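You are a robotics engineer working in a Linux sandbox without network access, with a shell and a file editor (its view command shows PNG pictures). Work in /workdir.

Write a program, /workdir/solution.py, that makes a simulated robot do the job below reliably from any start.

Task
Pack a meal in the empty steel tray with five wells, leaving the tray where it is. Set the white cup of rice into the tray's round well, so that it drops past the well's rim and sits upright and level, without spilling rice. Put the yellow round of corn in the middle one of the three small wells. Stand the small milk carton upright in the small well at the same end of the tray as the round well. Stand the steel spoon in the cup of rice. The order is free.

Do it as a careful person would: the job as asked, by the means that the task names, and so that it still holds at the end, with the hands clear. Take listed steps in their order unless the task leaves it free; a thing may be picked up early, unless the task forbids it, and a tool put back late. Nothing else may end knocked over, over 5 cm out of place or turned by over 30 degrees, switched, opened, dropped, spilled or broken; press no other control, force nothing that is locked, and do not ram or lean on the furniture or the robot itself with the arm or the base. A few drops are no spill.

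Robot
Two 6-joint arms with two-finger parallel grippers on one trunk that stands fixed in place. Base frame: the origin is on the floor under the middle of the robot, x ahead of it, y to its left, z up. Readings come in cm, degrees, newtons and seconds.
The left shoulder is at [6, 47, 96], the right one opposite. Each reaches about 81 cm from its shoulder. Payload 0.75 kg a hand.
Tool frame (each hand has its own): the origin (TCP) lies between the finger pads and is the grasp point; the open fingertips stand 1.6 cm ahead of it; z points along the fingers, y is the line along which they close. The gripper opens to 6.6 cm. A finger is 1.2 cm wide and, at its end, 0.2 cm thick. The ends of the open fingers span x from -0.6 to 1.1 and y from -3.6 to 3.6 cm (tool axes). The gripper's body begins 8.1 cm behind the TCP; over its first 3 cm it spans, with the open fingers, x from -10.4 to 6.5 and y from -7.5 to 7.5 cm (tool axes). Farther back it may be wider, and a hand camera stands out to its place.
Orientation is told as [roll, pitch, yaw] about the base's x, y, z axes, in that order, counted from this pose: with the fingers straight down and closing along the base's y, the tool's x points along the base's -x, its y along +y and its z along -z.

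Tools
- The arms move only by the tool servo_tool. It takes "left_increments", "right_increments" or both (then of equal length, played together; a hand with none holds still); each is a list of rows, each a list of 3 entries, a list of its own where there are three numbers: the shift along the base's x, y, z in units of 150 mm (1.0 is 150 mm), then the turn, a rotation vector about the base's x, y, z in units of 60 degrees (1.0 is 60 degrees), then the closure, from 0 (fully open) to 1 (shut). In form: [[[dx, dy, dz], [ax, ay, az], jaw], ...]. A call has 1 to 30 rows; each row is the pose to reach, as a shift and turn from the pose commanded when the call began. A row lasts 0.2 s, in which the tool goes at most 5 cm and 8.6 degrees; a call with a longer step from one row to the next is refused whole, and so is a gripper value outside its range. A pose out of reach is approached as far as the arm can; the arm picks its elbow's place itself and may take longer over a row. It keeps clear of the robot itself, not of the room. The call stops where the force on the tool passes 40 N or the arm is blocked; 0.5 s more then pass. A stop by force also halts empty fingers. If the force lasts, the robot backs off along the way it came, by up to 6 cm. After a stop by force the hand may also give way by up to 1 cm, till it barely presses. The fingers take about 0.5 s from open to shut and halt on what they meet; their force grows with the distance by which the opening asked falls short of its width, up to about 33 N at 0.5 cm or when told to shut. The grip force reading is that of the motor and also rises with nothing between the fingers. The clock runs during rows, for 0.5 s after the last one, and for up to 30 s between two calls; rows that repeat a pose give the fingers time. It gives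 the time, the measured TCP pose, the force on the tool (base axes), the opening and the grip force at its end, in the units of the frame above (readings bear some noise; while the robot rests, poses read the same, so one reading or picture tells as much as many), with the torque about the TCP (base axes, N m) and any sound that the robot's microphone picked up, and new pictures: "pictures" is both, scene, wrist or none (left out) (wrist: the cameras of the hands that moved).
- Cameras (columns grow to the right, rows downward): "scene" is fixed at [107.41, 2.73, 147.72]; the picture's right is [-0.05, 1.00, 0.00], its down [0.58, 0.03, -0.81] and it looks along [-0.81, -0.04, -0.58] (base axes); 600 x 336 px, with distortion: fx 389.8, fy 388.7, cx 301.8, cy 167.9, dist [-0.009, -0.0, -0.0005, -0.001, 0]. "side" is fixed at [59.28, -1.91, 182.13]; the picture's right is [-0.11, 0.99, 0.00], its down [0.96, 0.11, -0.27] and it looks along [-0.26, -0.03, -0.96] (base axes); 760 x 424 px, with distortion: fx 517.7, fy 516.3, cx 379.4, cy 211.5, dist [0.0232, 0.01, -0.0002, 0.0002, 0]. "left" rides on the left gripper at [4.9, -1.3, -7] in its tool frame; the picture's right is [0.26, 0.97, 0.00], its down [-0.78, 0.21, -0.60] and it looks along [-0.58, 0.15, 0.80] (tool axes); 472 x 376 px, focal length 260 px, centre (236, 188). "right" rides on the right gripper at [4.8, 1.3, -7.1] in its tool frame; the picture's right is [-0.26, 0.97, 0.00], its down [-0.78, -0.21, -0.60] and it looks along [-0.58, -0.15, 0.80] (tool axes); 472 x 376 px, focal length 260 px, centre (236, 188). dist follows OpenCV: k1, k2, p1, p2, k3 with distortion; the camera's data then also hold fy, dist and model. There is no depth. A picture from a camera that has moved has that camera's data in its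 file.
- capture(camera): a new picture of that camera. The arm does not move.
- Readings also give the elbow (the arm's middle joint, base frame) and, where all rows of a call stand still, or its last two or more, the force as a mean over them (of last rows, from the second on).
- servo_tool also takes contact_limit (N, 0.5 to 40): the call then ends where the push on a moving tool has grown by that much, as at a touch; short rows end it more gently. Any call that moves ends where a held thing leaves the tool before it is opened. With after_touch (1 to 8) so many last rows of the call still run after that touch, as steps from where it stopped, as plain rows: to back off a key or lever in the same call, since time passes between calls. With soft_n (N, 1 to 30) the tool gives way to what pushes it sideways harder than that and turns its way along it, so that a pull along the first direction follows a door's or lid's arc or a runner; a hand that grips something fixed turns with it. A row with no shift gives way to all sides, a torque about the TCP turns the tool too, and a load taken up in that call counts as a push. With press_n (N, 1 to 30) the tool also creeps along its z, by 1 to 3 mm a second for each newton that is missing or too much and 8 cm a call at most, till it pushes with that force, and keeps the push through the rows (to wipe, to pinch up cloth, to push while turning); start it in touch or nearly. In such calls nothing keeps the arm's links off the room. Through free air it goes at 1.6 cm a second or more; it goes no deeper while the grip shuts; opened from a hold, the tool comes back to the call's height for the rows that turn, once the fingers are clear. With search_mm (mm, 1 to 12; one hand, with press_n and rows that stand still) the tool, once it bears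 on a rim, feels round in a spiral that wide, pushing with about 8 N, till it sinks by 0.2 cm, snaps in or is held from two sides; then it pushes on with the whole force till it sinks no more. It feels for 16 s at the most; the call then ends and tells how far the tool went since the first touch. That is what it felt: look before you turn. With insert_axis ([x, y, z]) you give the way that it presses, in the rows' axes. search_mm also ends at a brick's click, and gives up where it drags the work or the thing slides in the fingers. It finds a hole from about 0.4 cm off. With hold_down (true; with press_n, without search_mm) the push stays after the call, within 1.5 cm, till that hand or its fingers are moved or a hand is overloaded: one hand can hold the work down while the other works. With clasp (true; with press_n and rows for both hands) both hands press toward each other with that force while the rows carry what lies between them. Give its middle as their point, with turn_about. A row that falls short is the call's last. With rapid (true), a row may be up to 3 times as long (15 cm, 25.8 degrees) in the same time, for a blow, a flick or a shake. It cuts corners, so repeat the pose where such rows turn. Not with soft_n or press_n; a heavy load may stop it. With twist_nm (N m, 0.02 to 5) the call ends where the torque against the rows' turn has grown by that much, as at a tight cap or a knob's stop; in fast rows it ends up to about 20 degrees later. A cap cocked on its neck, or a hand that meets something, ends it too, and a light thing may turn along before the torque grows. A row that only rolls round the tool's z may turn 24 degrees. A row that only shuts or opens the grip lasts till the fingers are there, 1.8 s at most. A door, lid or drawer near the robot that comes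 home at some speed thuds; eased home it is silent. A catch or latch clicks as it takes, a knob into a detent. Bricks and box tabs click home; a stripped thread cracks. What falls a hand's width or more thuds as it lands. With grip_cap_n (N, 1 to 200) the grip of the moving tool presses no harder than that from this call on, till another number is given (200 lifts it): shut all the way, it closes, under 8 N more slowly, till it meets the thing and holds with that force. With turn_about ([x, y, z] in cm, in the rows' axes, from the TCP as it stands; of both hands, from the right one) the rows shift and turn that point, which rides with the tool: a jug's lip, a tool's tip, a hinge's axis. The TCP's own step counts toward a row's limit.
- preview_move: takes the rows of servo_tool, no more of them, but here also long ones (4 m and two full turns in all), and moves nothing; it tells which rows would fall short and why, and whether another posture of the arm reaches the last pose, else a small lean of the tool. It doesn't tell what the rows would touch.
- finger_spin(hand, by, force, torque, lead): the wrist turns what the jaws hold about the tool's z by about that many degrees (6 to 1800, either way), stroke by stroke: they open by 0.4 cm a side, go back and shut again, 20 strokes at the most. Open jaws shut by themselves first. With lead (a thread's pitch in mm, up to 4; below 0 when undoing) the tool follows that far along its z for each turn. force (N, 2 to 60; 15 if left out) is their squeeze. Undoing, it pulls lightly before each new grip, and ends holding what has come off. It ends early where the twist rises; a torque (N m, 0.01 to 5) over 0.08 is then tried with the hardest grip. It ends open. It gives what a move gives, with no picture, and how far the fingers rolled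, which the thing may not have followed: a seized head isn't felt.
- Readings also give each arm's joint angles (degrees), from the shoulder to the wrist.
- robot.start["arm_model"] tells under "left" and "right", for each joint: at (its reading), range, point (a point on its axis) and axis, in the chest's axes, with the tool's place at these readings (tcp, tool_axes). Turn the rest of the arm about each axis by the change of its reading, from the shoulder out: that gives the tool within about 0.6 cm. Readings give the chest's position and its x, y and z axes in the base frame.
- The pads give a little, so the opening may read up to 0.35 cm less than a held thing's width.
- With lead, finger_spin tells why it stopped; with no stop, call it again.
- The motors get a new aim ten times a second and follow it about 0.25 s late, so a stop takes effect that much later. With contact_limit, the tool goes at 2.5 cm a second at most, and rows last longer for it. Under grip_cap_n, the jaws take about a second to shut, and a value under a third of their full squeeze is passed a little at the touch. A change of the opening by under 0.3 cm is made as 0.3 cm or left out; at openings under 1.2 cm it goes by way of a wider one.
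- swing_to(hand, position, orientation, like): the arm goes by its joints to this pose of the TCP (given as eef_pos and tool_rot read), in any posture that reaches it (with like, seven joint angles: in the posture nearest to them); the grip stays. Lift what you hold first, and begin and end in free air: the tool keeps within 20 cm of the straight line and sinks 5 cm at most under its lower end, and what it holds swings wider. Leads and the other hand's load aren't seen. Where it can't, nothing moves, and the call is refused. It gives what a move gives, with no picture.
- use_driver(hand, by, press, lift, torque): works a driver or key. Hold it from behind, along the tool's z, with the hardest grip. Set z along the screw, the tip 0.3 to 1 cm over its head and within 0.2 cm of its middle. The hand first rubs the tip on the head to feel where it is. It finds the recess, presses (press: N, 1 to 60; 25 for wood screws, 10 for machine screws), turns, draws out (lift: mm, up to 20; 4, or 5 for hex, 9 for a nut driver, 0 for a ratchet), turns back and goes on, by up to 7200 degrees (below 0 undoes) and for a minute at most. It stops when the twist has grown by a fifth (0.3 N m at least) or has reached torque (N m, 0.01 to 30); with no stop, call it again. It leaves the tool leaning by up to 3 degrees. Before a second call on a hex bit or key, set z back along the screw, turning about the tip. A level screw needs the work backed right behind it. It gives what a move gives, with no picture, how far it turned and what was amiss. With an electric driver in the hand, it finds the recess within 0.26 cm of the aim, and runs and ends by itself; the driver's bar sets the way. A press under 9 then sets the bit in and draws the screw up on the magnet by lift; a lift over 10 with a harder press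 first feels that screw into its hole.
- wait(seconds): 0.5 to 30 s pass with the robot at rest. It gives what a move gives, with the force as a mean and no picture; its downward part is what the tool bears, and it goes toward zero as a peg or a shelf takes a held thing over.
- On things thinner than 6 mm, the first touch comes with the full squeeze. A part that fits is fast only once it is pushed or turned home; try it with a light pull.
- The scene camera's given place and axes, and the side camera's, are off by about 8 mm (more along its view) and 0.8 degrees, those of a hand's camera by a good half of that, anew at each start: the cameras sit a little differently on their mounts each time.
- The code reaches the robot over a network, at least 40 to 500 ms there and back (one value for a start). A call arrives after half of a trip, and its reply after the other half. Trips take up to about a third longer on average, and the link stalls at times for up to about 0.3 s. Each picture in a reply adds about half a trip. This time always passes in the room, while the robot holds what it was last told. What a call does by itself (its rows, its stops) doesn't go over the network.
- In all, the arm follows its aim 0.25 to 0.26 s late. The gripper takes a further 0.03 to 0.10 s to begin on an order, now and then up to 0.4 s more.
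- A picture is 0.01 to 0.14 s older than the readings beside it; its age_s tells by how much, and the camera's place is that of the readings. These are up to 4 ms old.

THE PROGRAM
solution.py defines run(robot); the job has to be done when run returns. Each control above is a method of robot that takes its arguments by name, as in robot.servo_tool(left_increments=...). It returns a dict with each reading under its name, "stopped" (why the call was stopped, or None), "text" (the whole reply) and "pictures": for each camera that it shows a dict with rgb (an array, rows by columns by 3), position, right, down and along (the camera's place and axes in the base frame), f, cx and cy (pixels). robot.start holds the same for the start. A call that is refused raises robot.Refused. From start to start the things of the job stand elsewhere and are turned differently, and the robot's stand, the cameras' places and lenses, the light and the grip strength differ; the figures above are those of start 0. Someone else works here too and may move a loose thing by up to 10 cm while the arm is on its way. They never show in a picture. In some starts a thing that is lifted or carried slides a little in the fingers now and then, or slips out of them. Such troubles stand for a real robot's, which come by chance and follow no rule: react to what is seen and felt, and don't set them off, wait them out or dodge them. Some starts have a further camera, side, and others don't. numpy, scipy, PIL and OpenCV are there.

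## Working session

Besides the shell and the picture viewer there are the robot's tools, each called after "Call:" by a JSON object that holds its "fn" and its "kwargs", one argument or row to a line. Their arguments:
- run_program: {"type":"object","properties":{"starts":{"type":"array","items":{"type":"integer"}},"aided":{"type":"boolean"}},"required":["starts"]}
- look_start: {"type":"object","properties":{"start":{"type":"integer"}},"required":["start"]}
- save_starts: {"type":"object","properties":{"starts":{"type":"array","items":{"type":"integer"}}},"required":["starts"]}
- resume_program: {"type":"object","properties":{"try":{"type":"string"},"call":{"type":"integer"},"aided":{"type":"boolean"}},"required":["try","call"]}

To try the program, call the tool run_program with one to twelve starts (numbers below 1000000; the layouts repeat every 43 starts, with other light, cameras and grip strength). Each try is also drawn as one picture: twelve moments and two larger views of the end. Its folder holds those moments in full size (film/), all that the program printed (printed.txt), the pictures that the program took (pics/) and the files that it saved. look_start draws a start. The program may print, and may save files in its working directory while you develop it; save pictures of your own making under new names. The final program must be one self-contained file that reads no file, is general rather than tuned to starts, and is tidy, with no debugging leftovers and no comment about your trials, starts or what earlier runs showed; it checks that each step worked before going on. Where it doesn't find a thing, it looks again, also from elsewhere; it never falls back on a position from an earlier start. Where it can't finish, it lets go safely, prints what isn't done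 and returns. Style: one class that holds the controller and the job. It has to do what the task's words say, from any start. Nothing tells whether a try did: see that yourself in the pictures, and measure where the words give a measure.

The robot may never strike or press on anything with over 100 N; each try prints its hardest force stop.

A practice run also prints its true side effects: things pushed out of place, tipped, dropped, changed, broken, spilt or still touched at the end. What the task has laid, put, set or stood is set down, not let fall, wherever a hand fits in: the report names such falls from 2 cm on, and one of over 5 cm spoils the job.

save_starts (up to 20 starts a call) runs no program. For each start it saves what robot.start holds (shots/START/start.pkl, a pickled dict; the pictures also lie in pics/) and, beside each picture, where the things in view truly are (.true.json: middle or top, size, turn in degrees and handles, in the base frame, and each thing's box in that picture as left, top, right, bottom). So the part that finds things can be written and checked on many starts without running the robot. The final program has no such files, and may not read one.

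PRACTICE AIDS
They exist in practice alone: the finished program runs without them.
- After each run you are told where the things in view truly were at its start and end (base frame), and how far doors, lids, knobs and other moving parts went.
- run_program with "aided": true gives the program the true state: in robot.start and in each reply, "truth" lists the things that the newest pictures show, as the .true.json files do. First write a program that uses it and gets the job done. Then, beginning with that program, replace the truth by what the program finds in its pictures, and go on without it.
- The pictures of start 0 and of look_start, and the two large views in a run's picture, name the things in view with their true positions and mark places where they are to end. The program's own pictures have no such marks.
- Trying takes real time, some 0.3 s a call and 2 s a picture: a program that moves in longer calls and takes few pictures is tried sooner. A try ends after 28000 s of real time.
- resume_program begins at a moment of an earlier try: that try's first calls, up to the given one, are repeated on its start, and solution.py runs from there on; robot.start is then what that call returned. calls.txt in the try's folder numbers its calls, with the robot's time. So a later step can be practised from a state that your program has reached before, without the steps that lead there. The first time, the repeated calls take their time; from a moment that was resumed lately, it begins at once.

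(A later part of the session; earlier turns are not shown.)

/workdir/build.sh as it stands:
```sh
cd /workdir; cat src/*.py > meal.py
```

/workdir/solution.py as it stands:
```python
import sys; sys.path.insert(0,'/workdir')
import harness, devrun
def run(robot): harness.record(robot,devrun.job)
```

View /workdir/v/a.png

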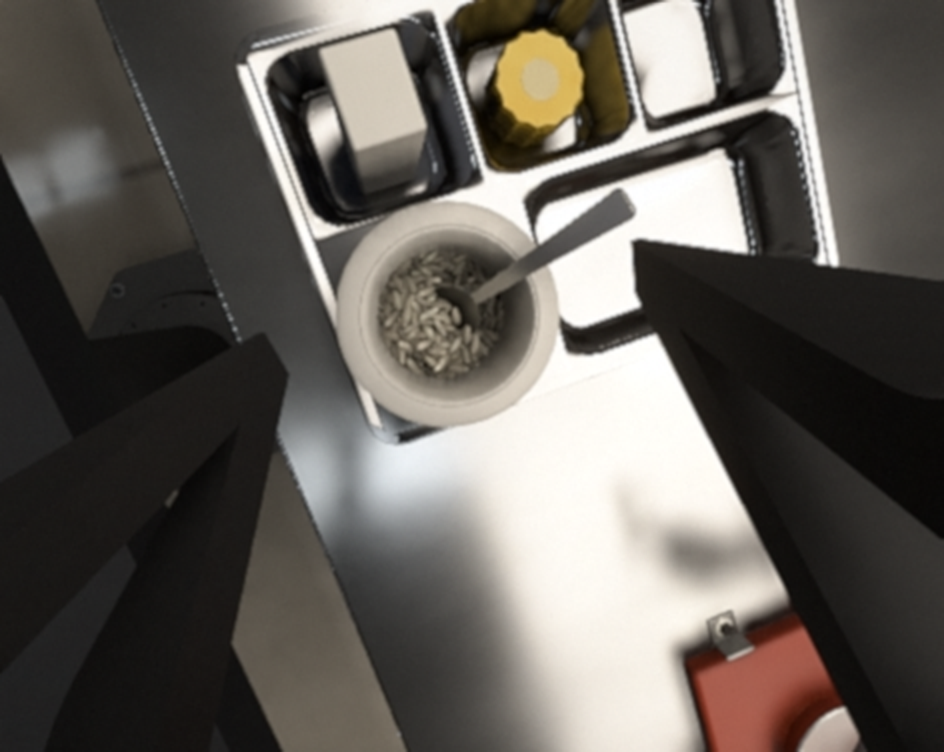

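```bash
cd /workdir; sh build.sh; python final.py; sed -n 1,380p final_solution.py
```

```text
1635 lines; longer than 120: []
"""Packs a meal: cup of rice, corn and milk carton into their wells, the spoon into the cup.

Lengths are in cm, angles in degrees, poses are 4x4 matrices in the base frame.
Things are found by fitting their known shapes to the edges and colours of the pictures.
Every picture of the tray also calibrates the cameras and the arms' joint readings.
"""
from contextlib import contextmanager, suppress
from types import SimpleNamespace as Record

import cv2
import numpy as np
from scipy.ndimage import median_filter, minimum_filter
from scipy.spatial.transform import Rotation

HANDS = ("left", "right")
COUNTER = 85.0


# ---------------------------------------------------------------- poses

def shift(x=0.0, y=0.0, z=0.0):
    xyz = np.stack(np.broadcast_arrays(x, y, z), -1)
    pose = np.tile(np.eye(4), xyz.shape[:-1] + (1, 1))
    pose[..., :3, 3] = xyz
    return pose


def spin(axis, angle):
    angle = np.radians(angle)
    i, j = {"x": (1, 2), "y": (2, 0), "z": (0, 1)}[axis]
    pose = np.tile(np.eye(4), np.shape(angle) + (1, 1))
    pose[..., i, i] = pose[..., j, j] = np.cos(angle)
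    pose[..., j, i] = np.sin(angle)
    pose[..., i, j] = -np.sin(angle)
    return pose


def pose_of(six):
    """Pose from a shift and a rotation vector."""
    six = np.asarray(six, float)
    pose = shift(*np.moveaxis(six[..., :3], -1, 0))
    turns = Rotation.from_rotvec(np.radians(six[..., 3:]).reshape(-1, 3))
    pose[..., :3, :3] = turns.as_matrix().reshape(six.shape[:-1] + (3, 3))
    return pose


def step_between(a, b):
    """Shift and rotation vector, in base axes, that take pose a to pose b."""
    turn = b[..., :3, :3] @ np.swapaxes(a[..., :3, :3], -1, -2)
    vector = Rotation.from_matrix(turn.reshape(-1, 3, 3)).as_rotvec()
    return np.concatenate([b[..., :3, 3] - a[..., :3, 3],
                           np.degrees(vector).reshape(turn.shape[:-1])], -1)


def stepped(pose, six):
    """The inverse of step_between: turn a pose about its own origin and shift it."""
    step = pose_of(six)
    moved = step @ pose
    moved[..., :3, 3] = pose[..., :3, 3] + step[..., :3, 3]
    return moved


def inverse(pose):
    return np.linalg.inv(pose)


def carry(pose, points):
    return points @ np.swapaxes(pose[..., :3, :3], -1, -2) + pose[..., None, :3, 3]


def standing(x, y, yaw=0.0, z=COUNTER):
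    return shift(x, y, z) @ spin("z", yaw)


def yaw_of(pose):
    return np.degrees(np.arctan2(pose[..., 1, 0], pose[..., 0, 0]))


def angle_from_up(direction):
    return np.degrees(np.arccos(np.clip(direction[..., 2], -1, 1)))


def turn_between(a, b):
    """The angle between the orientations of two poses."""
    return np.degrees(np.arccos(np.clip(((a[..., :3, :3] * b[..., :3, :3]).sum((-1, -2)) - 1) / 2, -1, 1)))


def wrap(angle):
    return (angle + 180) % 360 - 180


def norm(vectors):
    return np.linalg.norm(vectors, axis=-1)


def grid(*axes):
    """All combinations of the values, as one flat array for each axis."""
    return [a.ravel() for a in np.meshgrid(*axes, indexing="ij")]


# ---------------------------------------------------------------- the arms

SHOULDER = {"left": np.array([6.0, 47.0, 96.0]), "right": np.array([6.0, -47.0, 96.0])}
MIRROR = {"left": -1, "right": 1}
UPPER_ARM, FOREARM, HAND, ELBOW_CRANK = 30.59, 30.0, 20.0, 78.69
REACH = UPPER_ARM + FOREARM
JOINTS_LOW = np.array([-120, -100, 5, -115, 10, -168])
JOINTS_HIGH = np.array([120, 66, 175, 115, 121, 168])
JOINTS_END = np.array([173, 68, 176, 173, 123, 173])     # just short of the end stops
POINTING_DOWN = spin("y", 180)
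OPENING = 6.6
FINGERTIP = np.array([0.37, 0.0, 1.55])
PINCH = np.array([0.33, 0.0, 0.75])     # the middle of the fingers' hold
DOWN = np.array([0.0, 0.0, -1.0])


def other_hand(hand):
    return HANDS[hand == "left"]


def backed(tool, distance):
    return tool @ shift(z=-np.asarray(distance))


def lifted(pose, height):
    return shift(z=height) @ pose


def withdrawn(tool):
    return lifted(backed(tool, 6), 3)


def pointing(azimuth, tilt, roll=0.0):
    """Tool orientation whose fingers lean by tilt from straight down toward azimuth."""
    return spin("z", azimuth) @ spin("y", -np.asarray(tilt)) @ POINTING_DOWN @ spin("z", roll)


def forward(hand, joints):
    """Poses of the elbow, the wrist and the tool."""
    q = np.moveaxis(joints, -1, 0)
    m = MIRROR[hand]
    elbow = (shift(*SHOULDER[hand]) @ spin("z", m * q[0]) @ spin("y", q[1] - ELBOW_CRANK)
             @ shift(UPPER_ARM))
    wrist = elbow @ spin("y", q[2] - 90 + ELBOW_CRANK) @ shift(FOREARM)
    tool = (wrist @ spin("x", m * q[3]) @ spin("y", q[4]) @ spin("x", m * q[5])
            @ shift(HAND) @ spin("y", 90))
    return elbow, wrist, tool


def wrist_point(tool):
    return tool[..., :3, 3] - HAND * tool[..., :3, 2]


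def joints_for(hand, tool):
    """Joint angles for tool poses, and the reach that is to spare (below 0: not reachable)."""
    w = wrist_point(tool) - SHOULDER[hand]
    d = np.clip(norm(w), 1.0, REACH - 1e-3)
    azimuth = np.degrees(np.arctan2(w[..., 1], w[..., 0]))
    rise = np.arcsin(w[..., 2] / norm(w)) + np.arccos(
        (UPPER_ARM ** 2 + d ** 2 - FOREARM ** 2) / (2 * UPPER_ARM * d))
    bend = np.arccos((d ** 2 - UPPER_ARM ** 2 - FOREARM ** 2) / (2 * UPPER_ARM * FOREARM))
    r = spin("y", np.degrees(rise - bend)) @ spin("z", -azimuth) @ tool @ spin("y", -90)
    m = MIRROR[hand]
    joints = np.stack([m * azimuth, ELBOW_CRANK - np.degrees(rise),
                       np.degrees(bend) + 90 - ELBOW_CRANK,
                       m * np.degrees(np.arctan2(r[..., 1, 0], -r[..., 2, 0])),
                       np.degrees(np.arccos(np.clip(r[..., 0, 0], -1, 1))),
                       m * np.degrees(np.arctan2(r[..., 0, 1], r[..., 0, 2]))], -1)
    inside = np.minimum(joints - JOINTS_LOW, JOINTS_HIGH - joints).min(-1)
    return joints, np.minimum(REACH - 0.4 - norm(w), inside / 4)


def paced(path, pace):
    """One pose for each row along a finely sampled path: up to pace cm a row, less at its ends."""
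    steps = step_between(path[:-1], path[1:])
    effort = np.maximum(norm(steps[:, :3]) / pace, norm(steps[:, 3:]) / (2 * pace))
    effort = np.concatenate([[0], np.cumsum(effort)])
    count = int(effort[-1]) + (3 if effort[-1] > 1 else 1)
    speed = np.minimum(np.minimum(np.arange(1, count + 1), np.arange(count, 0, -1)), 3 if count > 4 else 1)
    marks = np.interp(np.cumsum(speed) / speed.sum() * effort[-1], effort, np.arange(len(path)))
    index = np.minimum(marks.astype(int), len(steps) - 1)
    return np.concatenate([stepped(path[index], steps[index] * (marks - index)[:, None]), path[-1:]])


def block(xs, ys, zs):
    return np.stack(grid(xs, ys, zs), -1)


def finger_points(width, side):
    """Corners of one finger's sections, from its tip back to the gripper's body."""
    rows = []
    for back in (0, 0.7, 1.4, 2.2, 3, 4, 5, 6.5, 8):
        flare = min(back, 6.5)
        xs = np.linspace(-0.12 - 0.37 * flare, 0.85 + 0.2 * flare + 0.03 * flare ** 2, 2 + (back > 2))
        ys = side * (width / 2 + np.array([0.1 * back, 0.25 + 0.42 * flare]))
        rows.append(block(xs, ys, [FINGERTIP[2] - back]))
    return np.vstack(rows)


HAND_PARTS = [block([-2.5, 0, 2.5], np.linspace(-7.8, 7.8, 8), [-8.1, -10.5]),    # rail
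              block([4, 6.6], [-2.8, 0, 2.8], [-7.2, -9.7]),                      # camera
              block([-10.6, -8, -5.5], [-2.7, 0, 2.7], [-10.5, -14.5]),           # motor
              block([-3.2, 3.2], [-3.2, 3.2], [-12.5, -15, -17.5, -20])]          # wrist


def finger_edges(width):
    """The edges of the fingers' ends that the hand's own camera sees."""
    lines = []
    for side in (-1, 1):
        y = width / 2
        for a, b in (((-0.11, y, 1.556), (0.84, y, 1.556)),
                     ((-0.11, y, 1.556), (-1.2, y + 0.28, -1.444)),
                     ((0.84, y + 0.24, 1.556), (1.445, y + 1.54, -1.444))):
            lines.append(line_edge(np.multiply(a, (1, side, 1)), np.multiply(b, (1, side, 1)), 0.2))
    return np.vstack(lines)


# ---------------------------------------------------------------- shapes
# An edge is an array of rows (point, direction) in the thing's own frame, whose origin is
# the middle of its base.

def line_edge(a, b, step=0.4):
    a, b = np.asarray(a, float), np.asarray(b, float)
    count = max(1, round(norm(b - a) / step))
    points = a + (np.arange(count)[:, None] + 0.5) / count * (b - a)
    return np.hstack([points, np.tile((b - a) / norm(b - a), (count, 1))])


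def oval_edge(x, y, z, a, b, step=0.4, start=0.0, end=360.0):
    count = max(1, round(np.radians(end - start) * (a + b) / 2 / step))
    t = np.radians(start + (np.arange(count) + 0.5) / count * (end - start))
    along = np.stack([-a * np.sin(t), b * np.cos(t), 0 * t], -1)
    points = np.stack([x + a * np.cos(t), y + b * np.sin(t), z + 0 * t], -1)
    return np.hstack([points, along / norm(along)[:, None]])


def rounded_edge(x, y, half_x, half_y, radius, z, step=0.6):
    parts = []
    corners = np.array([(1, 1), (-1, 1), (-1, -1), (1, -1)]) * (half_x - radius, half_y - radius)
    for k, out in enumerate(np.array([(0, 1), (-1, 0), (0, -1), (1, 0)]) * radius):
        a, b = corners[k] + (x, y), corners[(k + 1) % 4] + (x, y)
        parts.append(oval_edge(*a, z, radius, radius, step, 90 * k, 90 * k + 90))
        if norm(b - a) > step:
            parts.append(line_edge((*(a + out), z), (*(b + out), z), step))
    return np.vstack(parts)


TRAY_HALF = (10.8, 14.8)
TRAY_LIP, TRAY_DECK, TRAY_FLOOR = 4.6, 4.3, 0.3
WELLS = {"round": (4.6, -8.6, 5.05, 5.05, 5.05),        # x, y, half sizes and corner radius
         "middle": (-5.4, 0.0, 4.3, 4.3, 1.9),          # of each well's mouth
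         "corner": (-5.4, -9.3, 4.3, 4.4, 1.9),
         "spare": (-5.4, 9.3, 4.3, 4.4, 1.9),
         "large": (4.6, 5.4, 5.1, 8.3, 1.9)}
WELL_TAPER = 0.25
WELL_EDGES = np.vstack([rounded_edge(*well, TRAY_DECK) for well in WELLS.values()])
TRAY_EDGES = np.vstack([WELL_EDGES, rounded_edge(0, 0, *TRAY_HALF, 1.8, 4.5)])

CUP_HEIGHT, CUP_INSIDE, CUP_FLANGE, CUP_BASE = 7.0, 4.05, 5.4, 3.4
CORN_HEIGHT, CORN_RADIUS = 3.6, 2.4
CARTON = np.array([4.0, 3.2, 9.5])
SPOON_END = 7.6                 # the bowl's tip lies at +x, the handle's end at -x
THINGS = ("corn", "cup", "carton", "spoon")

CUP_EDGES = np.vstack([oval_edge(0, 0, CUP_HEIGHT, CUP_INSIDE, CUP_INSIDE),
                       oval_edge(0, 0, CUP_HEIGHT - 0.2, CUP_FLANGE, CUP_FLANGE)])
CORN_EDGES = np.vstack([oval_edge(0, 0, z, r, r, 0.3) for z in (0, CORN_HEIGHT) for r in (1.07, 2.33)])
CARTON_CORNERS = block((-0.5, 0.5), (-0.5, 0.5), (0, 1)) * CARTON
CARTON_EDGES = np.vstack([line_edge(a, b, 0.25 if a[2] == b[2] > 0 else 0.5)
                          for k, a in enumerate(CARTON_CORNERS) for b in CARTON_CORNERS[:k] if (a != b).sum() == 1])
SPOON_EDGES = np.vstack([oval_edge(5.0, 0, 0.75, 2.62, 1.78, 0.25, -165, 165),
                         line_edge((-7.5, -0.6, 0.2), (-7.5, 0.6, 0.2), 0.25),
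                         *(line_edge((-7.3, side * 0.7, 0.2), (2.2, side * 0.3, 0.65)) for side in (-1, 1))])

# What is bolted to the counter, as boxes from the near corner of the cup sealer's foot.
SEALER = np.array([((0, -22, 0), (33, 0, 2.8)), ((0, -37.5, 0), (20.5, -20, 13.5)),
                   ((23.5, -20.5, 0), (33, -1.5, 22))])
FIXTURES = np.vstack([SEALER, [((-3, -28, 2), (0, -23, 6)), ((24.5, -19, 21), (33.5, -3, 31)),
                               ((7.5, -16, 12), (24.5, -6, 27)), ((9.5, -13, 27), (17.5, -9, 37)),
                               ((9.5, -17, 36.5), (13.5, -5, 40.5)),
                               ((0, 63, 0), (8.5, 75, 2.5)), ((7.5, 60.5, 0), (30.5, 77.5, 15.5))]])
COUNTER_FRONT = -21.0


def slab_distance(across, along):
    return np.hypot(np.maximum(across, 0), np.maximum(along, 0)) + np.minimum(np.maximum(across, along), 0)


def rounded_distance(p, x, y, half_x, half_y, radius):
    return slab_distance(abs(p[..., 0] - x) - half_x + radius, abs(p[..., 1] - y) - half_y + radius) - radius


def box_distance(p, low, high):
    out = np.maximum(low - p, p - high)
    return slab_distance(slab_distance(out[..., 0], out[..., 1]), out[..., 2])


def tray_distance(p):
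    z = p[..., 2]
    mouth = np.min([rounded_distance(p, *well) for well in WELLS.values()], 0)
    to_wall = -mouth - WELL_TAPER * np.clip(TRAY_DECK - z, 0, None)
    inside = np.minimum(slab_distance(to_wall, z - TRAY_DECK), z - TRAY_FLOOR)
    outline = rounded_distance(p, 0, 0, *TRAY_HALF, 1.8)
    return np.where(mouth < 0, inside, slab_distance(outline, z - np.where(outline > -0.8, TRAY_LIP, TRAY_DECK)))


def distance_to(name, p):
    """Signed distance from points, given in a thing's own frame, to that thing."""
    if name == "tray":
        return tray_distance(p)
    if name == "carton":
        return box_distance(p, CARTON * (-0.5, -0.5, 0), CARTON * (0.5, 0.5, 1))
    if name == "spoon":
        return np.minimum(box_distance(p, (-SPOON_END, -0.6, 0), (2.4, 0.6, 0.7)),
                          box_distance(p, (2.4, -1.8, 0), (SPOON_END, 1.8, 0.8)))
    r, z = norm(p[..., :2]), p[..., 2]
    if name == "corn":
        return slab_distance(r - CORN_RADIUS, abs(z - CORN_HEIGHT / 2) - CORN_HEIGHT / 2)
    wall = slab_distance(abs(r - CUP_BASE + 0.1 - 0.125 * z) - 0.12, abs(z - 3.5) - 3.5)
    flange = slab_distance(np.maximum(CUP_INSIDE - r, r - CUP_FLANGE), abs(z - 6.4) - 0.6)
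    return np.minimum(np.minimum(wall, flange), slab_distance(r - CUP_BASE, abs(z - 1.5) - 1.5))


def hull_points(name):
    """Points on a thing's surface, in its own frame."""
    if name == "carton":
        return block((-2, 2), (-1.6, 1.6), np.linspace(0, CARTON[2], 5))
    if name == "spoon":
        return np.vstack([block(np.linspace(-SPOON_END, SPOON_END, 9), [0], [0.3]), block([5], (-1.8, 1.8), [0.3])])
    rings = {"cup": ((CUP_BASE, 0), (3.8, 3), (CUP_FLANGE, 6.5)),
             "corn": ((CORN_RADIUS, 0), (CORN_RADIUS, CORN_HEIGHT))}[name]
    return np.vstack([oval_edge(0, 0, z, r, r, 1.5)[:, :3] for r, z in rings])


def own_edges(name, eye):
    """A thing's edges that it doesn't hide itself from an eye in its own frame."""
    if name in ("cup", "spoon"):
        return CUP_EDGES if name == "cup" else SPOON_EDGES
    edge = CARTON_EDGES
    if name == "corn":
        spread = np.arccos(CORN_RADIUS / max(norm(eye[:2]), CORN_RADIUS))
        sides = [CORN_RADIUS * np.array([np.cos(a), np.sin(a)])
                 for a in np.arctan2(eye[1], eye[0]) + np.array([-spread, spread])]
        edge = np.vstack([CORN_EDGES, *(line_edge((*p, 0), (*p, CORN_HEIGHT), 0.3) for p in sides)])
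    toward = eye - edge[:, :3]
    return edge[distance_to(name, edge[:, :3] + 0.7 * toward / norm(toward)[:, None]) > -0.03]


def coloured_points(name, eye):
    """Points of a thing that have its colour and face an eye in its own frame."""
    if name == "spoon":
        return block((4, 5, 6), (-0.8, 0, 0.8), [0.4])
    if name == "carton":
        points = block(np.linspace(-1.4, 1.4, 5), (-1.6, 1.6), (0.5, 1.5, 2.5))
    else:
        rings = {"corn": ((0, 1.7), (1.2, CORN_RADIUS), (2.4, CORN_RADIUS), (CORN_HEIGHT, 1.7)),
                 "cup": ((CUP_HEIGHT, 4.7), (5.8, 3.85))}[name]
        points = np.vstack([oval_edge(0, 0, z, r, r, 0.8)[:, :3] for z, r in rings])
    toward = eye - points
    return points[distance_to(name, points + toward / norm(toward)[:, None]) > 0.25]


def first_part(name, edge):
    """Splits a thing's edges in two parts, both of which must show for it to be believed."""
    if name == "spoon":
        return edge[:, 0] > 2.3
    if name == "cup":
        return norm(edge[:, :2]) < 4.7
    return abs(edge[:, 3]) > 0.7


# ---------------------------------------------------------------- pictures
# A view is a record of one picture: its lens, its camera's pose and the maps drawn from it.

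def camera_pose(picture):
    u, _, v = np.linalg.svd(np.array([picture[k] for k in ("right", "down", "along")], float).T)
    pose = shift(*picture["position"])
    pose[:3, :3] = u @ v
    return pose
```

```bash
cd /workdir; cat src/3_pictures.py src/5_job.py
```

```text
# ---------------------------------------------------------------- pictures
# A view is a record of one picture: its lens, its camera's pose and the maps drawn from it.

def camera_pose(picture):
    u, _, v = np.linalg.svd(np.array([picture[k] for k in ("right", "down", "along")], float).T)
    pose = shift(*picture["position"])
    pose[:3, :3] = u @ v
    return pose


def make_view(name, picture):
    rgb = np.asarray(picture["rgb"])[..., :3].astype(np.float32) / 255
    smooth = cv2.GaussianBlur(np.sqrt(rgb + 0.02), (0, 0), 0.8)
    gx, gy = cv2.Sobel(smooth, -1, 1, 0) / 8, cv2.Sobel(smooth, -1, 0, 1) / 8
    # Edges are kept with their angle doubled, so that it doesn't matter which side is brighter.
    edges = np.dstack([(gx * gx - gy * gy).mean(2), (2 * gx * gy).mean(2)])
    strength = np.sqrt(norm(edges)) + 1e-6
    angle = np.arctan2(edges[..., 1], edges[..., 0]) / 2
    faint = 0.004 + 1.5 * np.percentile(strength[rgb.min(2) < 0.95], 40)
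    crest = cv2.Canny(*((strength * f(angle) * 1e4).astype(np.int16) for f in (np.cos, np.sin)),
                      faint * 4e3, faint * 6e3, L2gradient=True) > 0
    lines = edges * (crest / (strength ** 2 + faint ** 2))[..., None]
    return Record(name=name, rgb=rgb, edges=edges, lines=lines.astype(np.float32), faint=faint,
                  given=camera_pose(picture), pose=camera_pose(picture),
                  focal=np.array([picture["f"], picture.get("fy", picture["f"])], float),
                  centre=np.array([picture["cx"], picture["cy"]], float),
                  lens=picture.get("dist", (0,) * 5), free=np.ones(rgb.shape[:2], np.float32), tray_fit=0.0)


def ramp(value, width):
    """Goes from 0 to 1 as the value passes zero."""
    return np.clip(value / width + 0.5, 0, 1)


def colour_mask(view, colour):
    """How surely each pixel has this colour, from 0 to 1."""
    if colour == "plain":
        return 1 - colour_mask(view, "any")
    hue, saturation, value = cv2.split(cv2.cvtColor(view.rgb, cv2.COLOR_RGB2HSV))
    if colour == "white":
        return ramp(0.35 - saturation, 0.1) * ramp(value - 0.38, 0.1)
    middle, spread, vivid, bright = {"orange": (10, 14, 0.45, 0.12), "yellow": (50, 14, 0.3, 0.12),
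                                     "blue": (213, 18, 0.38, 0.12), "any": (0, 360, 0.27, 0.2)}[colour]
    return ramp(spread - abs(wrap(hue - middle)), 4) * ramp(saturation - vivid, 0.15) * ramp(value - bright, 0.05)


def project(view, points):
    """Pixels and depths of points in the base frame."""
    p = (points - view.pose[:3, 3]) @ view.pose[:3, :3]
    depth = np.maximum(p[..., 2], 0.05)
    x, y = p[..., 0] / depth, p[..., 1] / depth
    if any(view.lens):
        k1, k2, p1, p2, k3 = view.lens
        r2 = np.minimum(x * x + y * y, 2.0)
        gain = 1 + r2 * (k1 + r2 * (k2 + r2 * k3))
        x, y = (x * gain + 2 * p1 * x * y + p2 * (r2 + 2 * x * x),
                y * gain + 2 * p2 * x * y + p1 * (r2 + 2 * y * y))
    return np.stack([x, y], -1) * view.focal + view.centre, depth


def sample(image, pixels):
    """The image's values at the pixels; zero outside it."""
    shape = pixels.shape[:-1]
    count = int(np.prod(shape))
    padded = np.zeros((count // 1024 + 1, 1024, 2), np.float32)
    padded.reshape(-1, 2)[:count] = np.clip(pixels.reshape(-1, 2), -9999, 9999)
    values = cv2.remap(image, padded, None, cv2.INTER_LINEAR)
    return values.reshape(-1, *image.shape[2:])[:count].reshape(shape + image.shape[2:])


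def cover(view, points, margin=0):
    """Marks the outline of the points as hidden in the view."""
    pixels, depth = project(view, points)
    pixels = np.clip(pixels[depth > 1.5], -3000, 3000).astype(np.int32)
    if len(pixels) > 2:
        outline = cv2.convexHull(pixels)
        cv2.fillConvexPoly(view.free, outline, 0)
        if margin:
            cv2.polylines(view.free, [outline], True, 0, 2 * margin)


def cropped(view, points):
    """A copy of the view with all but the outline of the points hidden."""
    outside = Record(**{**vars(view), "free": np.ones_like(view.free)})
    cover(outside, points)
    return Record(**{**vars(view), "free": view.free * (1 - outside.free)})


def project_edges(view, pose, edge):
    """A thing's edges in the picture: base points, pixels, depths, unit normals and foreshortening."""
    points = carry(pose, edge[:, :3])
    pixels, depth = project(view, points)
    along = project(view, carry(pose, edge[:, :3] + 0.02 * edge[:, 3:]))[0] - pixels
    length = norm(along) + 1e-9
    normal = np.stack([along[..., 1], -along[..., 0]], -1) / length[..., None]
    return points, pixels, depth, normal, np.minimum(length * depth / (0.016 * view.focal[0]), 1)


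def doubled(normal):
    x, y = normal[..., 0], normal[..., 1]
    return np.stack([x * x - y * y, 2 * x * y], -1)


def pixels_per_cm(view, pose):
    return view.focal[0] / norm(pose[..., :3, 3].reshape(-1, 3).mean(0) - view.pose[:3, 3])


def edge_support(view, poses, edge, slack):
    """For each pose and edge point: its agreement with the picture, and how well it is in sight."""
    blur = float(np.clip(slack * pixels_per_cm(view, poses), 1.0, 12.0))
    field = cv2.GaussianBlur(view.lines * view.free[..., None], (0, 0), blur) * 2.5 * blur
    field /= np.maximum(norm(field), 1)[..., None]
    _, pixels, _, normal, broadside = project_edges(view, poses, edge)
    values = sample(np.dstack([field, view.free]), pixels) * broadside[..., None]
    return (values[..., :2] * doubled(normal)).sum(-1), values[..., 2]


def fit_edges(sights, pose, covariance, slacks, start=None):
    """Moves a pose, within its covariance, till the edges of each (view, edge) lie on the picture's.

    Returns the step (as for stepped) and its covariance. slacks are the widths, in cm, within
    which edges are sought, round by round.
    """
    step = np.zeros(6) if start is None else np.array(start, float)
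    prior = np.linalg.inv(covariance + 1e-8 * np.eye(6))
    offsets = np.linspace(-2.5, 2.5, 31)
    window = np.exp(-offsets ** 2 / 2)
    for slack in np.repeat(slacks, 3):
        now = stepped(pose, step)
        information, pull = prior.copy(), -prior @ step
        for view, edge in sights:
            points, pixels, depth, normal, broadside = project_edges(view, now, edge)
            width = np.maximum(slack * view.focal[0] / depth, 1.0)
            probes = pixels[:, None] + (width[:, None] * offsets)[..., None] * normal[:, None]
            square = np.maximum((sample(view.edges, probes) * doubled(normal)[:, None]).sum(-1), 0)
            clear = 2 * view.faint
            response = square / (np.sqrt(square) + 2 * clear) / clear * window * sample(view.free, probes)
            miss = width * (response @ offsets) / (response.sum(1) + 1e-9)
            found = response.sum(1) / window.sum() * np.sqrt(width)
            weight = found / (found + 0.5) * sample(view.free, pixels) * broadside / (3 * width ** 2)
            ray = (points - view.pose[:3, 3]) @ view.pose[:3, :3] / depth[:, None]
            across = np.column_stack([normal, -(normal * ray[:, :2]).sum(1)]) @ view.pose[:3, :3].T
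            across *= view.focal[0] / depth[:, None]
            slope = np.hstack([across, np.radians(np.cross(points - now[:3, 3], across))])
            information += slope.T @ (slope * weight[:, None])
            pull += slope.T @ (weight * miss)
        step = step + 1.3 * np.linalg.solve(information, pull)
    return step, np.linalg.inv(information)


def likeliest(fits):
    """The best of some (pose, likeness) pairs."""
    return max(fits, key=lambda fit: fit[1])


def surprise(steps, covariance):
    """The squared length of steps, counted in spreads."""
    return (steps @ np.linalg.inv(covariance + 1e-8 * np.eye(6)) * steps).sum(-1)


def scatter(covariance, count):
    """Steps that fill a covariance, the first of them zero."""
    values, axes = np.linalg.eigh(covariance)
    draws = np.random.default_rng(0).standard_normal((count, 6))
    draws[0] = 0
    return draws * np.sqrt(np.maximum(values, 0)) @ axes.T


CELL = 0.25
MAP_X, MAP_Y = np.meshgrid(np.arange(22, 92, CELL), np.arange(-62, 54, CELL), indexing="ij")


def map_points(z):
    return np.dstack([MAP_X, MAP_Y, np.full_like(MAP_X, z)])


def cells_near(pose, radius):
    return np.hypot(MAP_X - pose[0, 3], MAP_Y - pose[1, 3]) < radius


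def edge_map(view, z):
    """The view's edges laid out on the level plane at height z, and what of it is in sight."""
    pixels, _ = project(view, map_points(z))
    free = sample(cv2.erode(view.free, np.ones((5, 5)), borderValue=0), pixels)
    source = cv2.GaussianBlur(np.sqrt(view.rgb + 0.02), (0, 0), 0.7)
    flat = sample(source, pixels)
    gx, gy = cv2.Sobel(flat, -1, 0, 1) / 8, cv2.Sobel(flat, -1, 1, 0) / 8
    edges = np.dstack([(gx * gx - gy * gy).mean(2), (2 * gx * gy).mean(2)])
    return edges * (free / (norm(edges) + (2 * view.faint) ** 2))[..., None], free


def match_map(field, edge, yaws, slack):
    """Agreement of a flat outline with an edge map, for each yaw and cell."""
    field = cv2.GaussianBlur(field.astype(np.float32), (0, 0), slack / CELL)
    half = int(norm(edge[:, :2]).max() / CELL) + 2
    scores = []
    for yaw in yaws:
        turn = spin("z", yaw)[:2, :2]
        cells = np.round(edge[:, :2] @ turn.T / CELL).astype(int) + half
        pattern = np.zeros((2 * half + 1, 2 * half + 1, 2), np.float32)
        np.add.at(pattern, tuple(cells.T), -doubled(edge[:, 3:5] @ turn.T) / len(edge))
        scores.append(sum(cv2.filter2D(field[..., k], -1, pattern[..., k], borderType=cv2.BORDER_CONSTANT)
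                          for k in (0, 1)))
    return np.array(scores)


def peaks(scores, yaws, count, apart):
    """The best cells of match_map that lie apart: (x, y, yaw, score) for each."""
    best, which = scores.max(0), scores.argmax(0)
    found = []
    for _ in range(count):
        cell = np.unravel_index(best.argmax(), best.shape)
        found.append((MAP_X[cell], MAP_Y[cell], yaws[which[cell]], best[cell]))
        best[np.hypot(MAP_X - MAP_X[cell], MAP_Y - MAP_Y[cell]) < apart] = -np.inf
    return found


    # ------------------------------------------------------------ finding the tray and the fixtures

    def find_tray(self, views, yaws):
        """Takes the place on which the views agree most."""
        found = np.array([peak for view in views for peak in peaks(
            match_map(edge_map(view, COUNTER + TRAY_DECK)[0], TRAY_EDGES, yaws, 0.3), yaws, 1, 3)])
        alike = (norm(found[:, None, :2] - found[:, :2]) < 6) & (abs(wrap(found[:, None, 2] - found[:, 2])) < 15)
        x, y, yaw, _ = found[(alike @ found[:, 3] ** 2 + found[:, 3] ** 2).argmax()]
        self.tray_found_at = standing(x, y, yaw)
        self.forget("tray")
        for view in views:
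            self.place_view(view)

    def fixed_views(self):
        """New views of the fixed cameras. If the tray has left its place in them, it is found anew."""
        state, covariance, tray = self.state.copy(), self.covariance.copy(), self.poses["tray"]
        packed = [name for name in THINGS if self.in_place(name)]
        views = [self.take_view(name) for name in self.fixed_cameras]
        if np.mean([view.tray_fit for view in views]) < 0.8 * self.usual_tray_fit:
            self.state, self.covariance = state, covariance
            self.find_tray(views, yaw_of(tray) + np.arange(-40, 41, 5))
            self.log("tray anew", "tray", self.poses["tray"], step_between(tray, self.poses["tray"]))
            for name in packed:
                self.poses[name] = self.poses["tray"] @ inverse(tray) @ self.poses[name]
        return views

    def find_station(self, views):
        """Slides the sealer and the counter's front edge till they lie on the views' orange and edges."""
        shape = np.vstack([block(*(np.linspace(a + 0.5, b - 0.5, n) for a, b, n in zip(low, high, (6, 6, 2))))
                           for low, high in SEALER])
        corners = block(np.arange(35, 70, 0.5), np.arange(-55, -12), [COUNTER])
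        fronts, edge = shift(corners[:, 0] + COUNTER_FRONT, 0, COUNTER), line_edge((0, -35, 0), (0, 35, 0), 2)
        score = 0.0
        for view in views:
            orange = (2 * colour_mask(view, "orange") - 1) * view.free
            score += sample(orange, project(view, corners[:, None] + shape)[0]).mean(1)
            score += 0.2 * edge_support(view, fronts, edge, 0.3)[0].mean(1)
        self.station = corners[score.argmax()]

    # ------------------------------------------------------------ finding the things

    def unhidden(self, view, points, name):
        """Which points the view sees past the tray, the fixtures and the other things."""
        toward = view.pose[:3, 3] - points
        reach = np.minimum(np.geomspace(0.5, 45, 26)[:, None], norm(toward))
        rays = points + reach[..., None] * toward / norm(toward)[:, None]
        return self.distance(rays, (name, "spoon")).min(0) > -0.15

    def sights(self, name, pose, views):
        """(view, the thing's edges that can show in it) for the views that see it at this pose."""
        pairs = []
        for view in views:
            edge = own_edges(name, carry(inverse(pose), view.pose[None, :3, 3])[0])
            points = carry(pose, edge[:, :3])
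            if sample(view.free, project(view, points)[0]).sum() > 8:
                edge = edge[self.unhidden(view, points, name)]
                if len(edge) > 8:
                    pairs.append((view, edge))
        return pairs

    def likeness(self, name, pose, views):
        """How well the views bear out the thing at this pose: near 1 if they all show it, 0 if none."""
        agreeing, seen, coloured, shown = np.zeros(2), np.zeros(2), 1.0, 1.0
        for view, edge in self.sights(name, pose, views):
            support, in_sight = edge_support(view, pose, edge, 0.1)
            parts = np.array([first_part(name, edge), ~first_part(name, edge)])
            agreeing += parts @ support
            seen += parts @ in_sight
            points = carry(pose, coloured_points(name, carry(inverse(pose), view.pose[None, :3, 3])[0]))
            if len(points):
                pixels = project(view, points)[0]
                weight = sample(view.free, pixels) * self.unhidden(view, points, name)
                coloured += sample(colour_mask(view, COLOURS[name]), pixels) @ weight
                shown += weight.sum()
        weight = seen / (seen + 20) + 1e-6
        share = np.maximum(agreeing / (seen + 10), 0.01)
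        shape = (share ** (weight / weight.sum())).prod() * min(1.0, 0.75 + weight.min())
        return shape * np.interp(coloured / shown, *COLOUR_FACTOR[name])

    def fit_thing(self, name, guess, views, spread):
        """The thing's pose near a guess, and its likeness there.

        spread: six spreads of a step as for stepped, or rows of such steps that it may have made.
        """
        spread = np.diag(spread) if np.ndim(spread) == 1 else spread
        covariance = spread.T @ spread
        sights = self.sights(name, guess, views)
        if not sights:
            return guess, 0.0
        steps = scatter(covariance, 600)
        slack = np.clip(np.sqrt(covariance.diagonal()[:3].max()) / 4, 0.1, 0.3)
        support = sum(edge_support(view, stepped(guess, steps), edge, slack)[0].sum(1) for view, edge in sights)
        fits = []
        for k in {0, (support * (1 - 0.02 * surprise(steps, covariance))).argmax()}:
            step = steps[k]
            for slacks in ((slack, 0.1), (0.06, 0.04)):
                step = fit_edges(self.sights(name, stepped(guess, step), views), guess, covariance, slacks, step)[0]
            fits.append((step, self.likeness(name, stepped(guess, step), views)))
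        step, likeness = max(fits, key=lambda fit: fit[1] - 0.004 * surprise(fit[0], covariance))
        return stepped(guess, step), likeness

    def colour_map(self, colour, views, z):
        """For each cell of the counter, how much the views agree on a colour at height z."""
        votes, seen = 0.0, 0.5
        for view in views:
            pixels = project(view, map_points(COUNTER + z))[0]
            votes = votes + sample(colour_mask(view, colour) * view.free, pixels)
            seen = seen + sample(view.free, pixels)
        return cv2.GaussianBlur(votes / seen, (0, 0), 1.2 / CELL)

    def guesses(self, name, views, within):
        """Likely poses of a thing that stands as it should, in the cells of the map that within marks."""
        height, edge, yaws = {"cup": (CUP_HEIGHT, CUP_EDGES, [0]),
                              "corn": (CORN_HEIGHT, CORN_EDGES, [0]),
                              "carton": (CARTON[2], CARTON_EDGES[CARTON_EDGES[:, 2] == CARTON[2]], range(0, 180, 10)),
                              "spoon": (0.55, SPOON_EDGES, range(0, 360, 4))}[name]
        maps = [edge_map(view, COUNTER + height) for view in views]
        field = sum(edges for edges, _ in maps) / (sum(free for _, free in maps) + 1)[..., None]
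        part = first_part(name, edge)
        first, second = (match_map(field, edges, yaws, 0.2) for edges in (edge[part], edge[~part]))
        scores = (first + second + 2 * np.minimum(first, second)) / 4
        if name in VIVID:
            scores += self.colour_map(COLOURS[name], views, 2.0)
        else:
            scores -= 0.25 * self.colour_map("any", views, height)
        skip = ("counter", *THINGS) + ("tray",) * (name in self.last_seen and name != "spoon")
        free = (self.distance(map_points(COUNTER), skip) > 0.5) & (MAP_X > self.station[0] + COUNTER_FRONT - 2)
        scores[:, ~(free & within)] = -1
        return [standing(x, y, yaw) for x, y, yaw, _ in peaks(scores, yaws, 8 if name == "spoon" else 4, 2.5)]

    def fallen_guesses(self, name, views):
        """Likely poses of the corn or the carton on its side, near where its colour shows."""
        x, y, _, _ = peaks(self.colour_map(COLOURS[name], views, 3.0)[None], [0], 1, 0)[0]
        near = np.arange(-2.5, 2.6, 0.5)
        dx, dy, yaw, face = grid(near, near, np.arange(0, 360, 10), (0, 90) if name == "carton" else (0,))
        height = CORN_RADIUS if name == "corn" else np.where(face, CARTON[0], CARTON[1]) / 2
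        poses = standing(x + dx, y + dy, yaw, COUNTER + height) @ spin("x", 90) @ spin("z", face) @ shift(z=-1.8)
        edge = CARTON_EDGES if name == "carton" else CORN_EDGES
        support = sum(edge_support(view, poses, edge[::2], 0.25)[0].sum(1) for view in views)
        return list(poses[np.argsort(-support)[:6]])

    def search(self, name, views, within=True):
        """The likeliest pose of a thing in the views, and its likeness."""
        guesses = self.guesses(name, views, within)
        fits = [self.fit_thing(name, guess, views, ON_COUNTER) for guess in guesses]
        if name in self.last_seen:
            fits.append(self.fit_thing(name, self.last_seen[name], views, LOOSE))
            if name in VIVID:
                fits += [self.fit_thing(name, guess, views, CLOSE_UP) for guess in self.fallen_guesses(name, views)]
            if name == "spoon" and self.in_place("cup"):
                fits.append(self.fit_standing_spoon(views))
        return likeliest(fits)

    def believe(self, name, fit, least):
        """Puts a thing on the map if its likeness is good enough, and else takes it off."""
        pose, likeness = fit
        self.log("believe" if likeness > least else "doubt", name, pose, likeness)
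        if likeness > least:
            self.poses[name] = pose
            self.last_seen.pop(name, None)
        elif name in self.poses:
            self.last_seen[name] = self.poses.pop(name)
        return likeness > least

    def locate(self, name):
        """Looks for a thing around where it was last seen, then all over the counter."""
        if name in self.last_seen:
            x, y = self.last_seen[name][:2, 3]
            around = block(x + np.linspace(-10, 10, 5), y + np.linspace(-10, 10, 5), [COUNTER + 2])
            hand = min(HANDS, key=lambda hand: abs(SHOULDER[hand][1] - y))
            for each in HANDS:
                self.park(each)
            views = self.fixed_views()
            for direction in (DOWN, (0.6, 0, -1), (0, 0.7 * MIRROR[hand], -1), (0, -0.5 * MIRROR[hand], -1)):
                views += self.look_from(hand, around, 30, direction)
                if len(views) > len(self.fixed_cameras) + 1 and self.believe(
                        name, self.search(name, views, cells_near(self.last_seen[name], 18)), FOUND):
                    return
        self.tries[name] += 3 * (self.surveys > 0)
        views = self.survey()
        for each in THINGS:
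            if each not in self.poses:
                self.believe(each, self.search(each, views), FOUND if self.surveys == 1 else CONFIRMED)

    def look_from(self, hand, points, distance, direction, fingers=False):
        tool = self.vantage(hand, points, distance, np.asarray(direction, float))
        if tool is None:
            return []
        self.travel(hand, tool)
        return [self.take_view(hand, fingers)]

    def survey(self):
        """Views of the tray and the counter from all cameras, each time from somewhat elsewhere."""
        aside = np.array((0, (0, 0.5, -0.5)[self.surveys % 3], 0))
        for hand in HANDS:
            self.grip(hand, OPENING)
            self.park(hand)
        views = [self.take_view(name, True) for name in (*self.fixed_cameras, *HANDS)]
        self.find_tray(views, np.arange(0, 360, 5))
        self.find_station(views)
        for hand in HANDS:
            m = MIRROR[hand]
            tray = carry(self.poses["tray"], TRAY_EDGES[::10, :3])
            front = self.station[0] + COUNTER_FRONT
            strip = block(front + np.array([2, 8, 14]), -m * np.arange(-12, 25, 4), [COUNTER])
            side = block(front + np.arange(2, 31, 7), -m * np.arange(10, 41, 6), [COUNTER + 3])
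            for points, distance, direction in ((tray, 32, (0, 0, -1)), (tray, 32, (0.2, m, -1)),
                                                (strip, 32, aside + (0.3, 0, -1)), (side, 34, aside + DOWN)):
                views += self.look_from(hand, points, distance, direction, True)
            self.park(hand)
        self.recalibrate(views)
        self.find_station(views)
        self.usual_tray_fit = np.mean([view.tray_fit for view in views if view.name not in HANDS])
        self.surveys += 1
        return views
```

```bash
cd /workdir; cat src/6_plan.py
```

```text
    # ------------------------------------------------------------ planning

    def well(self, name):
        """The pose of a thing that stands in the middle of its well."""
        return self.poses["tray"] @ shift(*WELLS[WELL_OF[name]][:2], TRAY_FLOOR)

    def margin(self, hand, ways, width, slack=0.0):
        """How safe the ways (arrays of tool poses) are: 1 with ample room and reach, 0 or less with none."""
        shape = ways[0].shape[:-2]
        ways = [tools.reshape(-1, 4, 4) for tools in ways]
        margin = np.minimum(np.min([joints_for(hand, tools)[1] for tools in ways], 0) / 1.5, 1)
        for tools in ways:
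            ok = margin > 0
            if ok.any():
                fingers = self.finger_room(lifted(tools[ok], slack), width)
                room = np.minimum((fingers + 0.1) / 0.7, self.body_room(hand, tools[ok]) / 1.6)
                margin[ok] = np.minimum(margin[ok], room)
        return np.where(margin > 0, margin, -1).reshape(shape)

    def pick_margin(self, hand, name, tools):
        """The margin for coming down the fingers' line to a grip, and for lifting from it."""
        ways = [backed(tools, d) for d in (0, 2, 5, LOOK_DISTANCE)] + [lifted(tools, 3), self.above(hand, tools)]
        margin = self.margin(hand, ways, GRIP[name].approach, 0.8 * (name == "spoon"))
        if name == "cup":
            # Should it slip, it swings through under the fingers; the counter must not end there.
            landing = 2 * (tools @ shift(*PINCH))[..., 0, 3] - self.poses[name][0, 3]
            margin = np.minimum(margin, np.interp(landing - self.station[0] - COUNTER_FRONT, (0, 4), (0.55, 1)))
        return margin

    def put_margin(self, hand, name, tools):
        ways = [lifted(tools, h) for h in (0, 2, 4)] + [self.above(hand, tools)]
        if name == "spoon":
            ways += [lifted(tools, -1), backed(tools, 3), withdrawn(tools)]
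        with self.supposing(name, None):
            return self.margin(hand, ways, GRIP[name].width + GRIP[name].release)

    def grips(self, name):
        """Tool poses in the thing's frame by (azimuth about its axis, kind of grip), and each kind's cost.

        With a roll of 0 the camera is on the hand's lower side, from where it sees less.
        """
        if name == "spoon":
            along, tilt, roll = grid((-3.0, -4.5, -6.0), (-15, 0, 15, 30, 45), (0, 180))
            grips = shift(along, 0, 0.3 * abs(np.sin(np.radians(tilt)))) @ pointing(0, tilt, roll) @ shift(*-FINGERTIP)
            return grips[None], 0.002 * abs(tilt - 20) - 0.03 * along + 0.1 * (roll == 0)
        height, tilt, roll, side = grid({"corn": (2.7, 3.1), "cup": (5.6, 6.1), "carton": (7.2, 8.0)}[name],
                                        (0, 15, 25, 35, 40, 45, 50, 55), (0, 180),
                                        (-1, 1) if name == "cup" else (0,))
        azimuths = np.arange(0, 360, 90 if name == "carton" else 15)
        grips = (spin("z", azimuths)[:, None] @ shift(0, side * CUP_PINCH, height)
                 @ pointing(0, tilt, roll) @ shift(*-PINCH))
        return grips, 0.003 * tilt * (1 + (roll == 0)) + 0.25 * (height - height.min())

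    def goals(self, hand, name, spot):
        """Poses in which a thing may be let go, how far above its rest each is, and each one's cost.

        spot is a place on the counter, or None for the place that the job gives it.
        """
        if name == "spoon" and spot is None:
            azimuth, face = grid(np.arange(0, 360, 10), (0, 180))
            foot = CUP_INSIDE - 0.35 - (CUP_HEIGHT - SPOON_FOOT) * np.tan(np.radians(SPOON_LEAN))
            goals = (shift(*self.poses["cup"][:2, 3], COUNTER + TRAY_FLOOR) @ spin("z", azimuth)
                     @ shift(foot, 0, SPOON_FOOT) @ spin("y", 90 + SPOON_LEAN) @ spin("x", face)
                     @ shift(-SPOON_END, 0, -0.6))
            return goals, 0.0 * azimuth, 0.0 * azimuth
        # The corn lies deep in its well: where the hand doesn't fit, it is let go a little early.
        early = (0.8, 1.4) if name == "spoon" else (0, 0.6, 1.2) if name == "corn" and spot is None else (0,)
        nearer = (0,) if spot is not None else (0, 0.4) if name == "cup" else (0, 0.8)
        azimuth, early, nearer = grid(np.arange(0, 360, 15), early, nearer)
        rest = self.well(name) if spot is None else spot
        toward = (SHOULDER[hand] - rest[:3, 3])[:2]
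        goals = shift(*(nearer * toward[:, None] / norm(toward)), early) @ rest @ spin("z", azimuth)
        return goals, early, 0.3 * early + 0.4 * nearer + 0.08 * (azimuth % 90 > 0)

    def best_move(self, hand, name, picks, taking, grips, cost, spot, turn_cost):
        """Pairs the picks, by (azimuth, kind of grip), with the goals that the same kind of grip reaches."""
        goals, early, goal_cost = self.goals(hand, name, spot)
        puts = goals[:, None] @ grips
        putting = self.put_margin(hand, name, puts)
        taking, before, after = taking[:, None], joints_for(hand, picks)[0][:, None], joints_for(hand, puts)[0]
        margin = np.minimum(taking, putting)
        turn = turn_between(picks[:, None], puts)
        if name != "spoon":
            margin = np.where((turn < 140) & (abs(before - after)[..., 5] < 170), margin, -1)
        # A stretched elbow and a straight wrist make the arm less exact.
        strain = sum(0.004 * np.maximum(62 - joints[..., 2], 0) + 0.002 * np.maximum(45 - joints[..., 4], 0)
                     for joints in (before, after))
        repeated = sum(0.15 * (turn_between(picks[:, None], pick) < 20) for pick in self.failed_picks[name])
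        score = margin + 0.1 * (taking + putting) - cost - goal_cost[:, None] - turn_cost * turn - strain - repeated
        i, j, k = np.unravel_index(score.argmax(), score.shape)
        return Record(hand=hand, name=name, spot=spot, pick=picks[i, k], put=puts[j, k], early=early[j],
                      margin=margin[i, j, k], score=score[i, j, k])

    def plan_move(self, name, spot=None):
        """The best way for either hand to take a thing to its place, or to a spot on the counter."""
        grips, cost = self.grips(name)
        picks = self.poses[name] @ grips
        plans = []
        for hand in HANDS:
            taking = self.pick_margin(hand, name, picks)
            kinds = taking.max(0) >= min(taking.max(), 0)
            plans.append(self.best_move(hand, name, picks[:, kinds], taking[:, kinds],
                                        grips[0, kinds], cost[kinds], spot, TURN_COST))
        return max(plans, key=lambda plan: plan.score)

    def plan_put(self, hand, spot, turn_cost=TURN_COST):
        """The best way to set down what the hand holds, as it lies in the fingers now.

        It may come down a little tilted: it rights itself when let go.
        """
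        name, in_hand = self.held[hand]
        grip = inverse(in_hand)
        tilt, twist = grid((0, -2, 2, -5, 5, -8, 8), (0, -5, 5))
        twists = spin("x", 4 * twist) if name == "spoon" else spin("z", twist)
        grips = twists @ pose_of(np.outer(tilt, (0, 0, 0, *grip[:3, 1]))) @ grip
        picks = np.broadcast_to(self.tool(hand), (1, *grips.shape))
        return self.best_move(hand, name, picks, np.ones((1, len(grips))), grips,
                              0.012 * tilt ** 2 + (0.04 if name == "spoon" else 0.002) * abs(twist), spot, turn_cost)

    def free_spots(self, name, count):
        """Places on the counter with room for a thing, the best for both arms first."""
        spots = self.station + block(COUNTER_FRONT + np.arange(7, 34, 2), np.arange(6, 53, 2), [0])
        free = self.distance(spots + (0, 0, 1), ("counter", name)) - norm(hull_points(name)[:, :2]).max()
        far = np.max([norm(spots - SHOULDER[hand]) for hand in HANDS], 0)
        merit = np.where(free > 1.5, np.minimum(free, 7) - 0.4 * np.maximum(far - 64, 0), -np.inf)
        for _ in range(count):
            k = merit.argmax()
            if np.isfinite(merit[k]):
                merit[norm(spots - spots[k]) < 5] = -np.inf
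                yield standing(*spots[k, :2])

    def plan_relay(self, name):
        """Plans to a free spot of the counter, from which the thing goes to its place more safely."""
        plans = []
        for spot in self.free_spots(name, 6):
            first = self.plan_move(name, spot)
            with self.supposing(name, lifted(first.put @ inverse(first.pick) @ self.poses[name], -first.early)):
                second = self.plan_move(name)
            first.margin, first.score = min(first.margin, second.margin), min(first.score, second.score) - 0.3
            plans.append(first)
            if first.margin > 0.9:
                break
        return plans

    def choose_plan(self, names):
        """The plan for the first of these things that can be moved safely."""
        for name in names:
            plans = [self.plan_move(name)]
            if plans[0].score < 0.45:
                plans += self.plan_relay(name)
            plan = max(plans, key=lambda plan: plan.score)
            if plan.margin > 0:
                return plan
            self.tries[name] += 2
        for name in names:
            self.last_seen[name] = self.poses.pop(name)
        raise Setback(f"there is no safe way to move the {' or the '.join(names)}")
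```

```bash
cd /workdir; cp solution.py dev_wrapper.py; cp final_solution.py solution.py; python -c "import ast;ast.parse(open('solution.py').read());print('ok')"; grep -n "print(\|open(\|import " solution.py
```

```text
ok
7:from contextlib import contextmanager, suppress
8:from types import SimpleNamespace as Record
10:import cv2
11:import numpy as np
12:from scipy.ndimage import median_filter, minimum_filter
13:from scipy.spatial.transform import Rotation
1623:                print(f"Setback: {trouble}.")
1630:        print(f"Not done: the {', the '.join(missing)}." if missing else "The meal is packed.")
```

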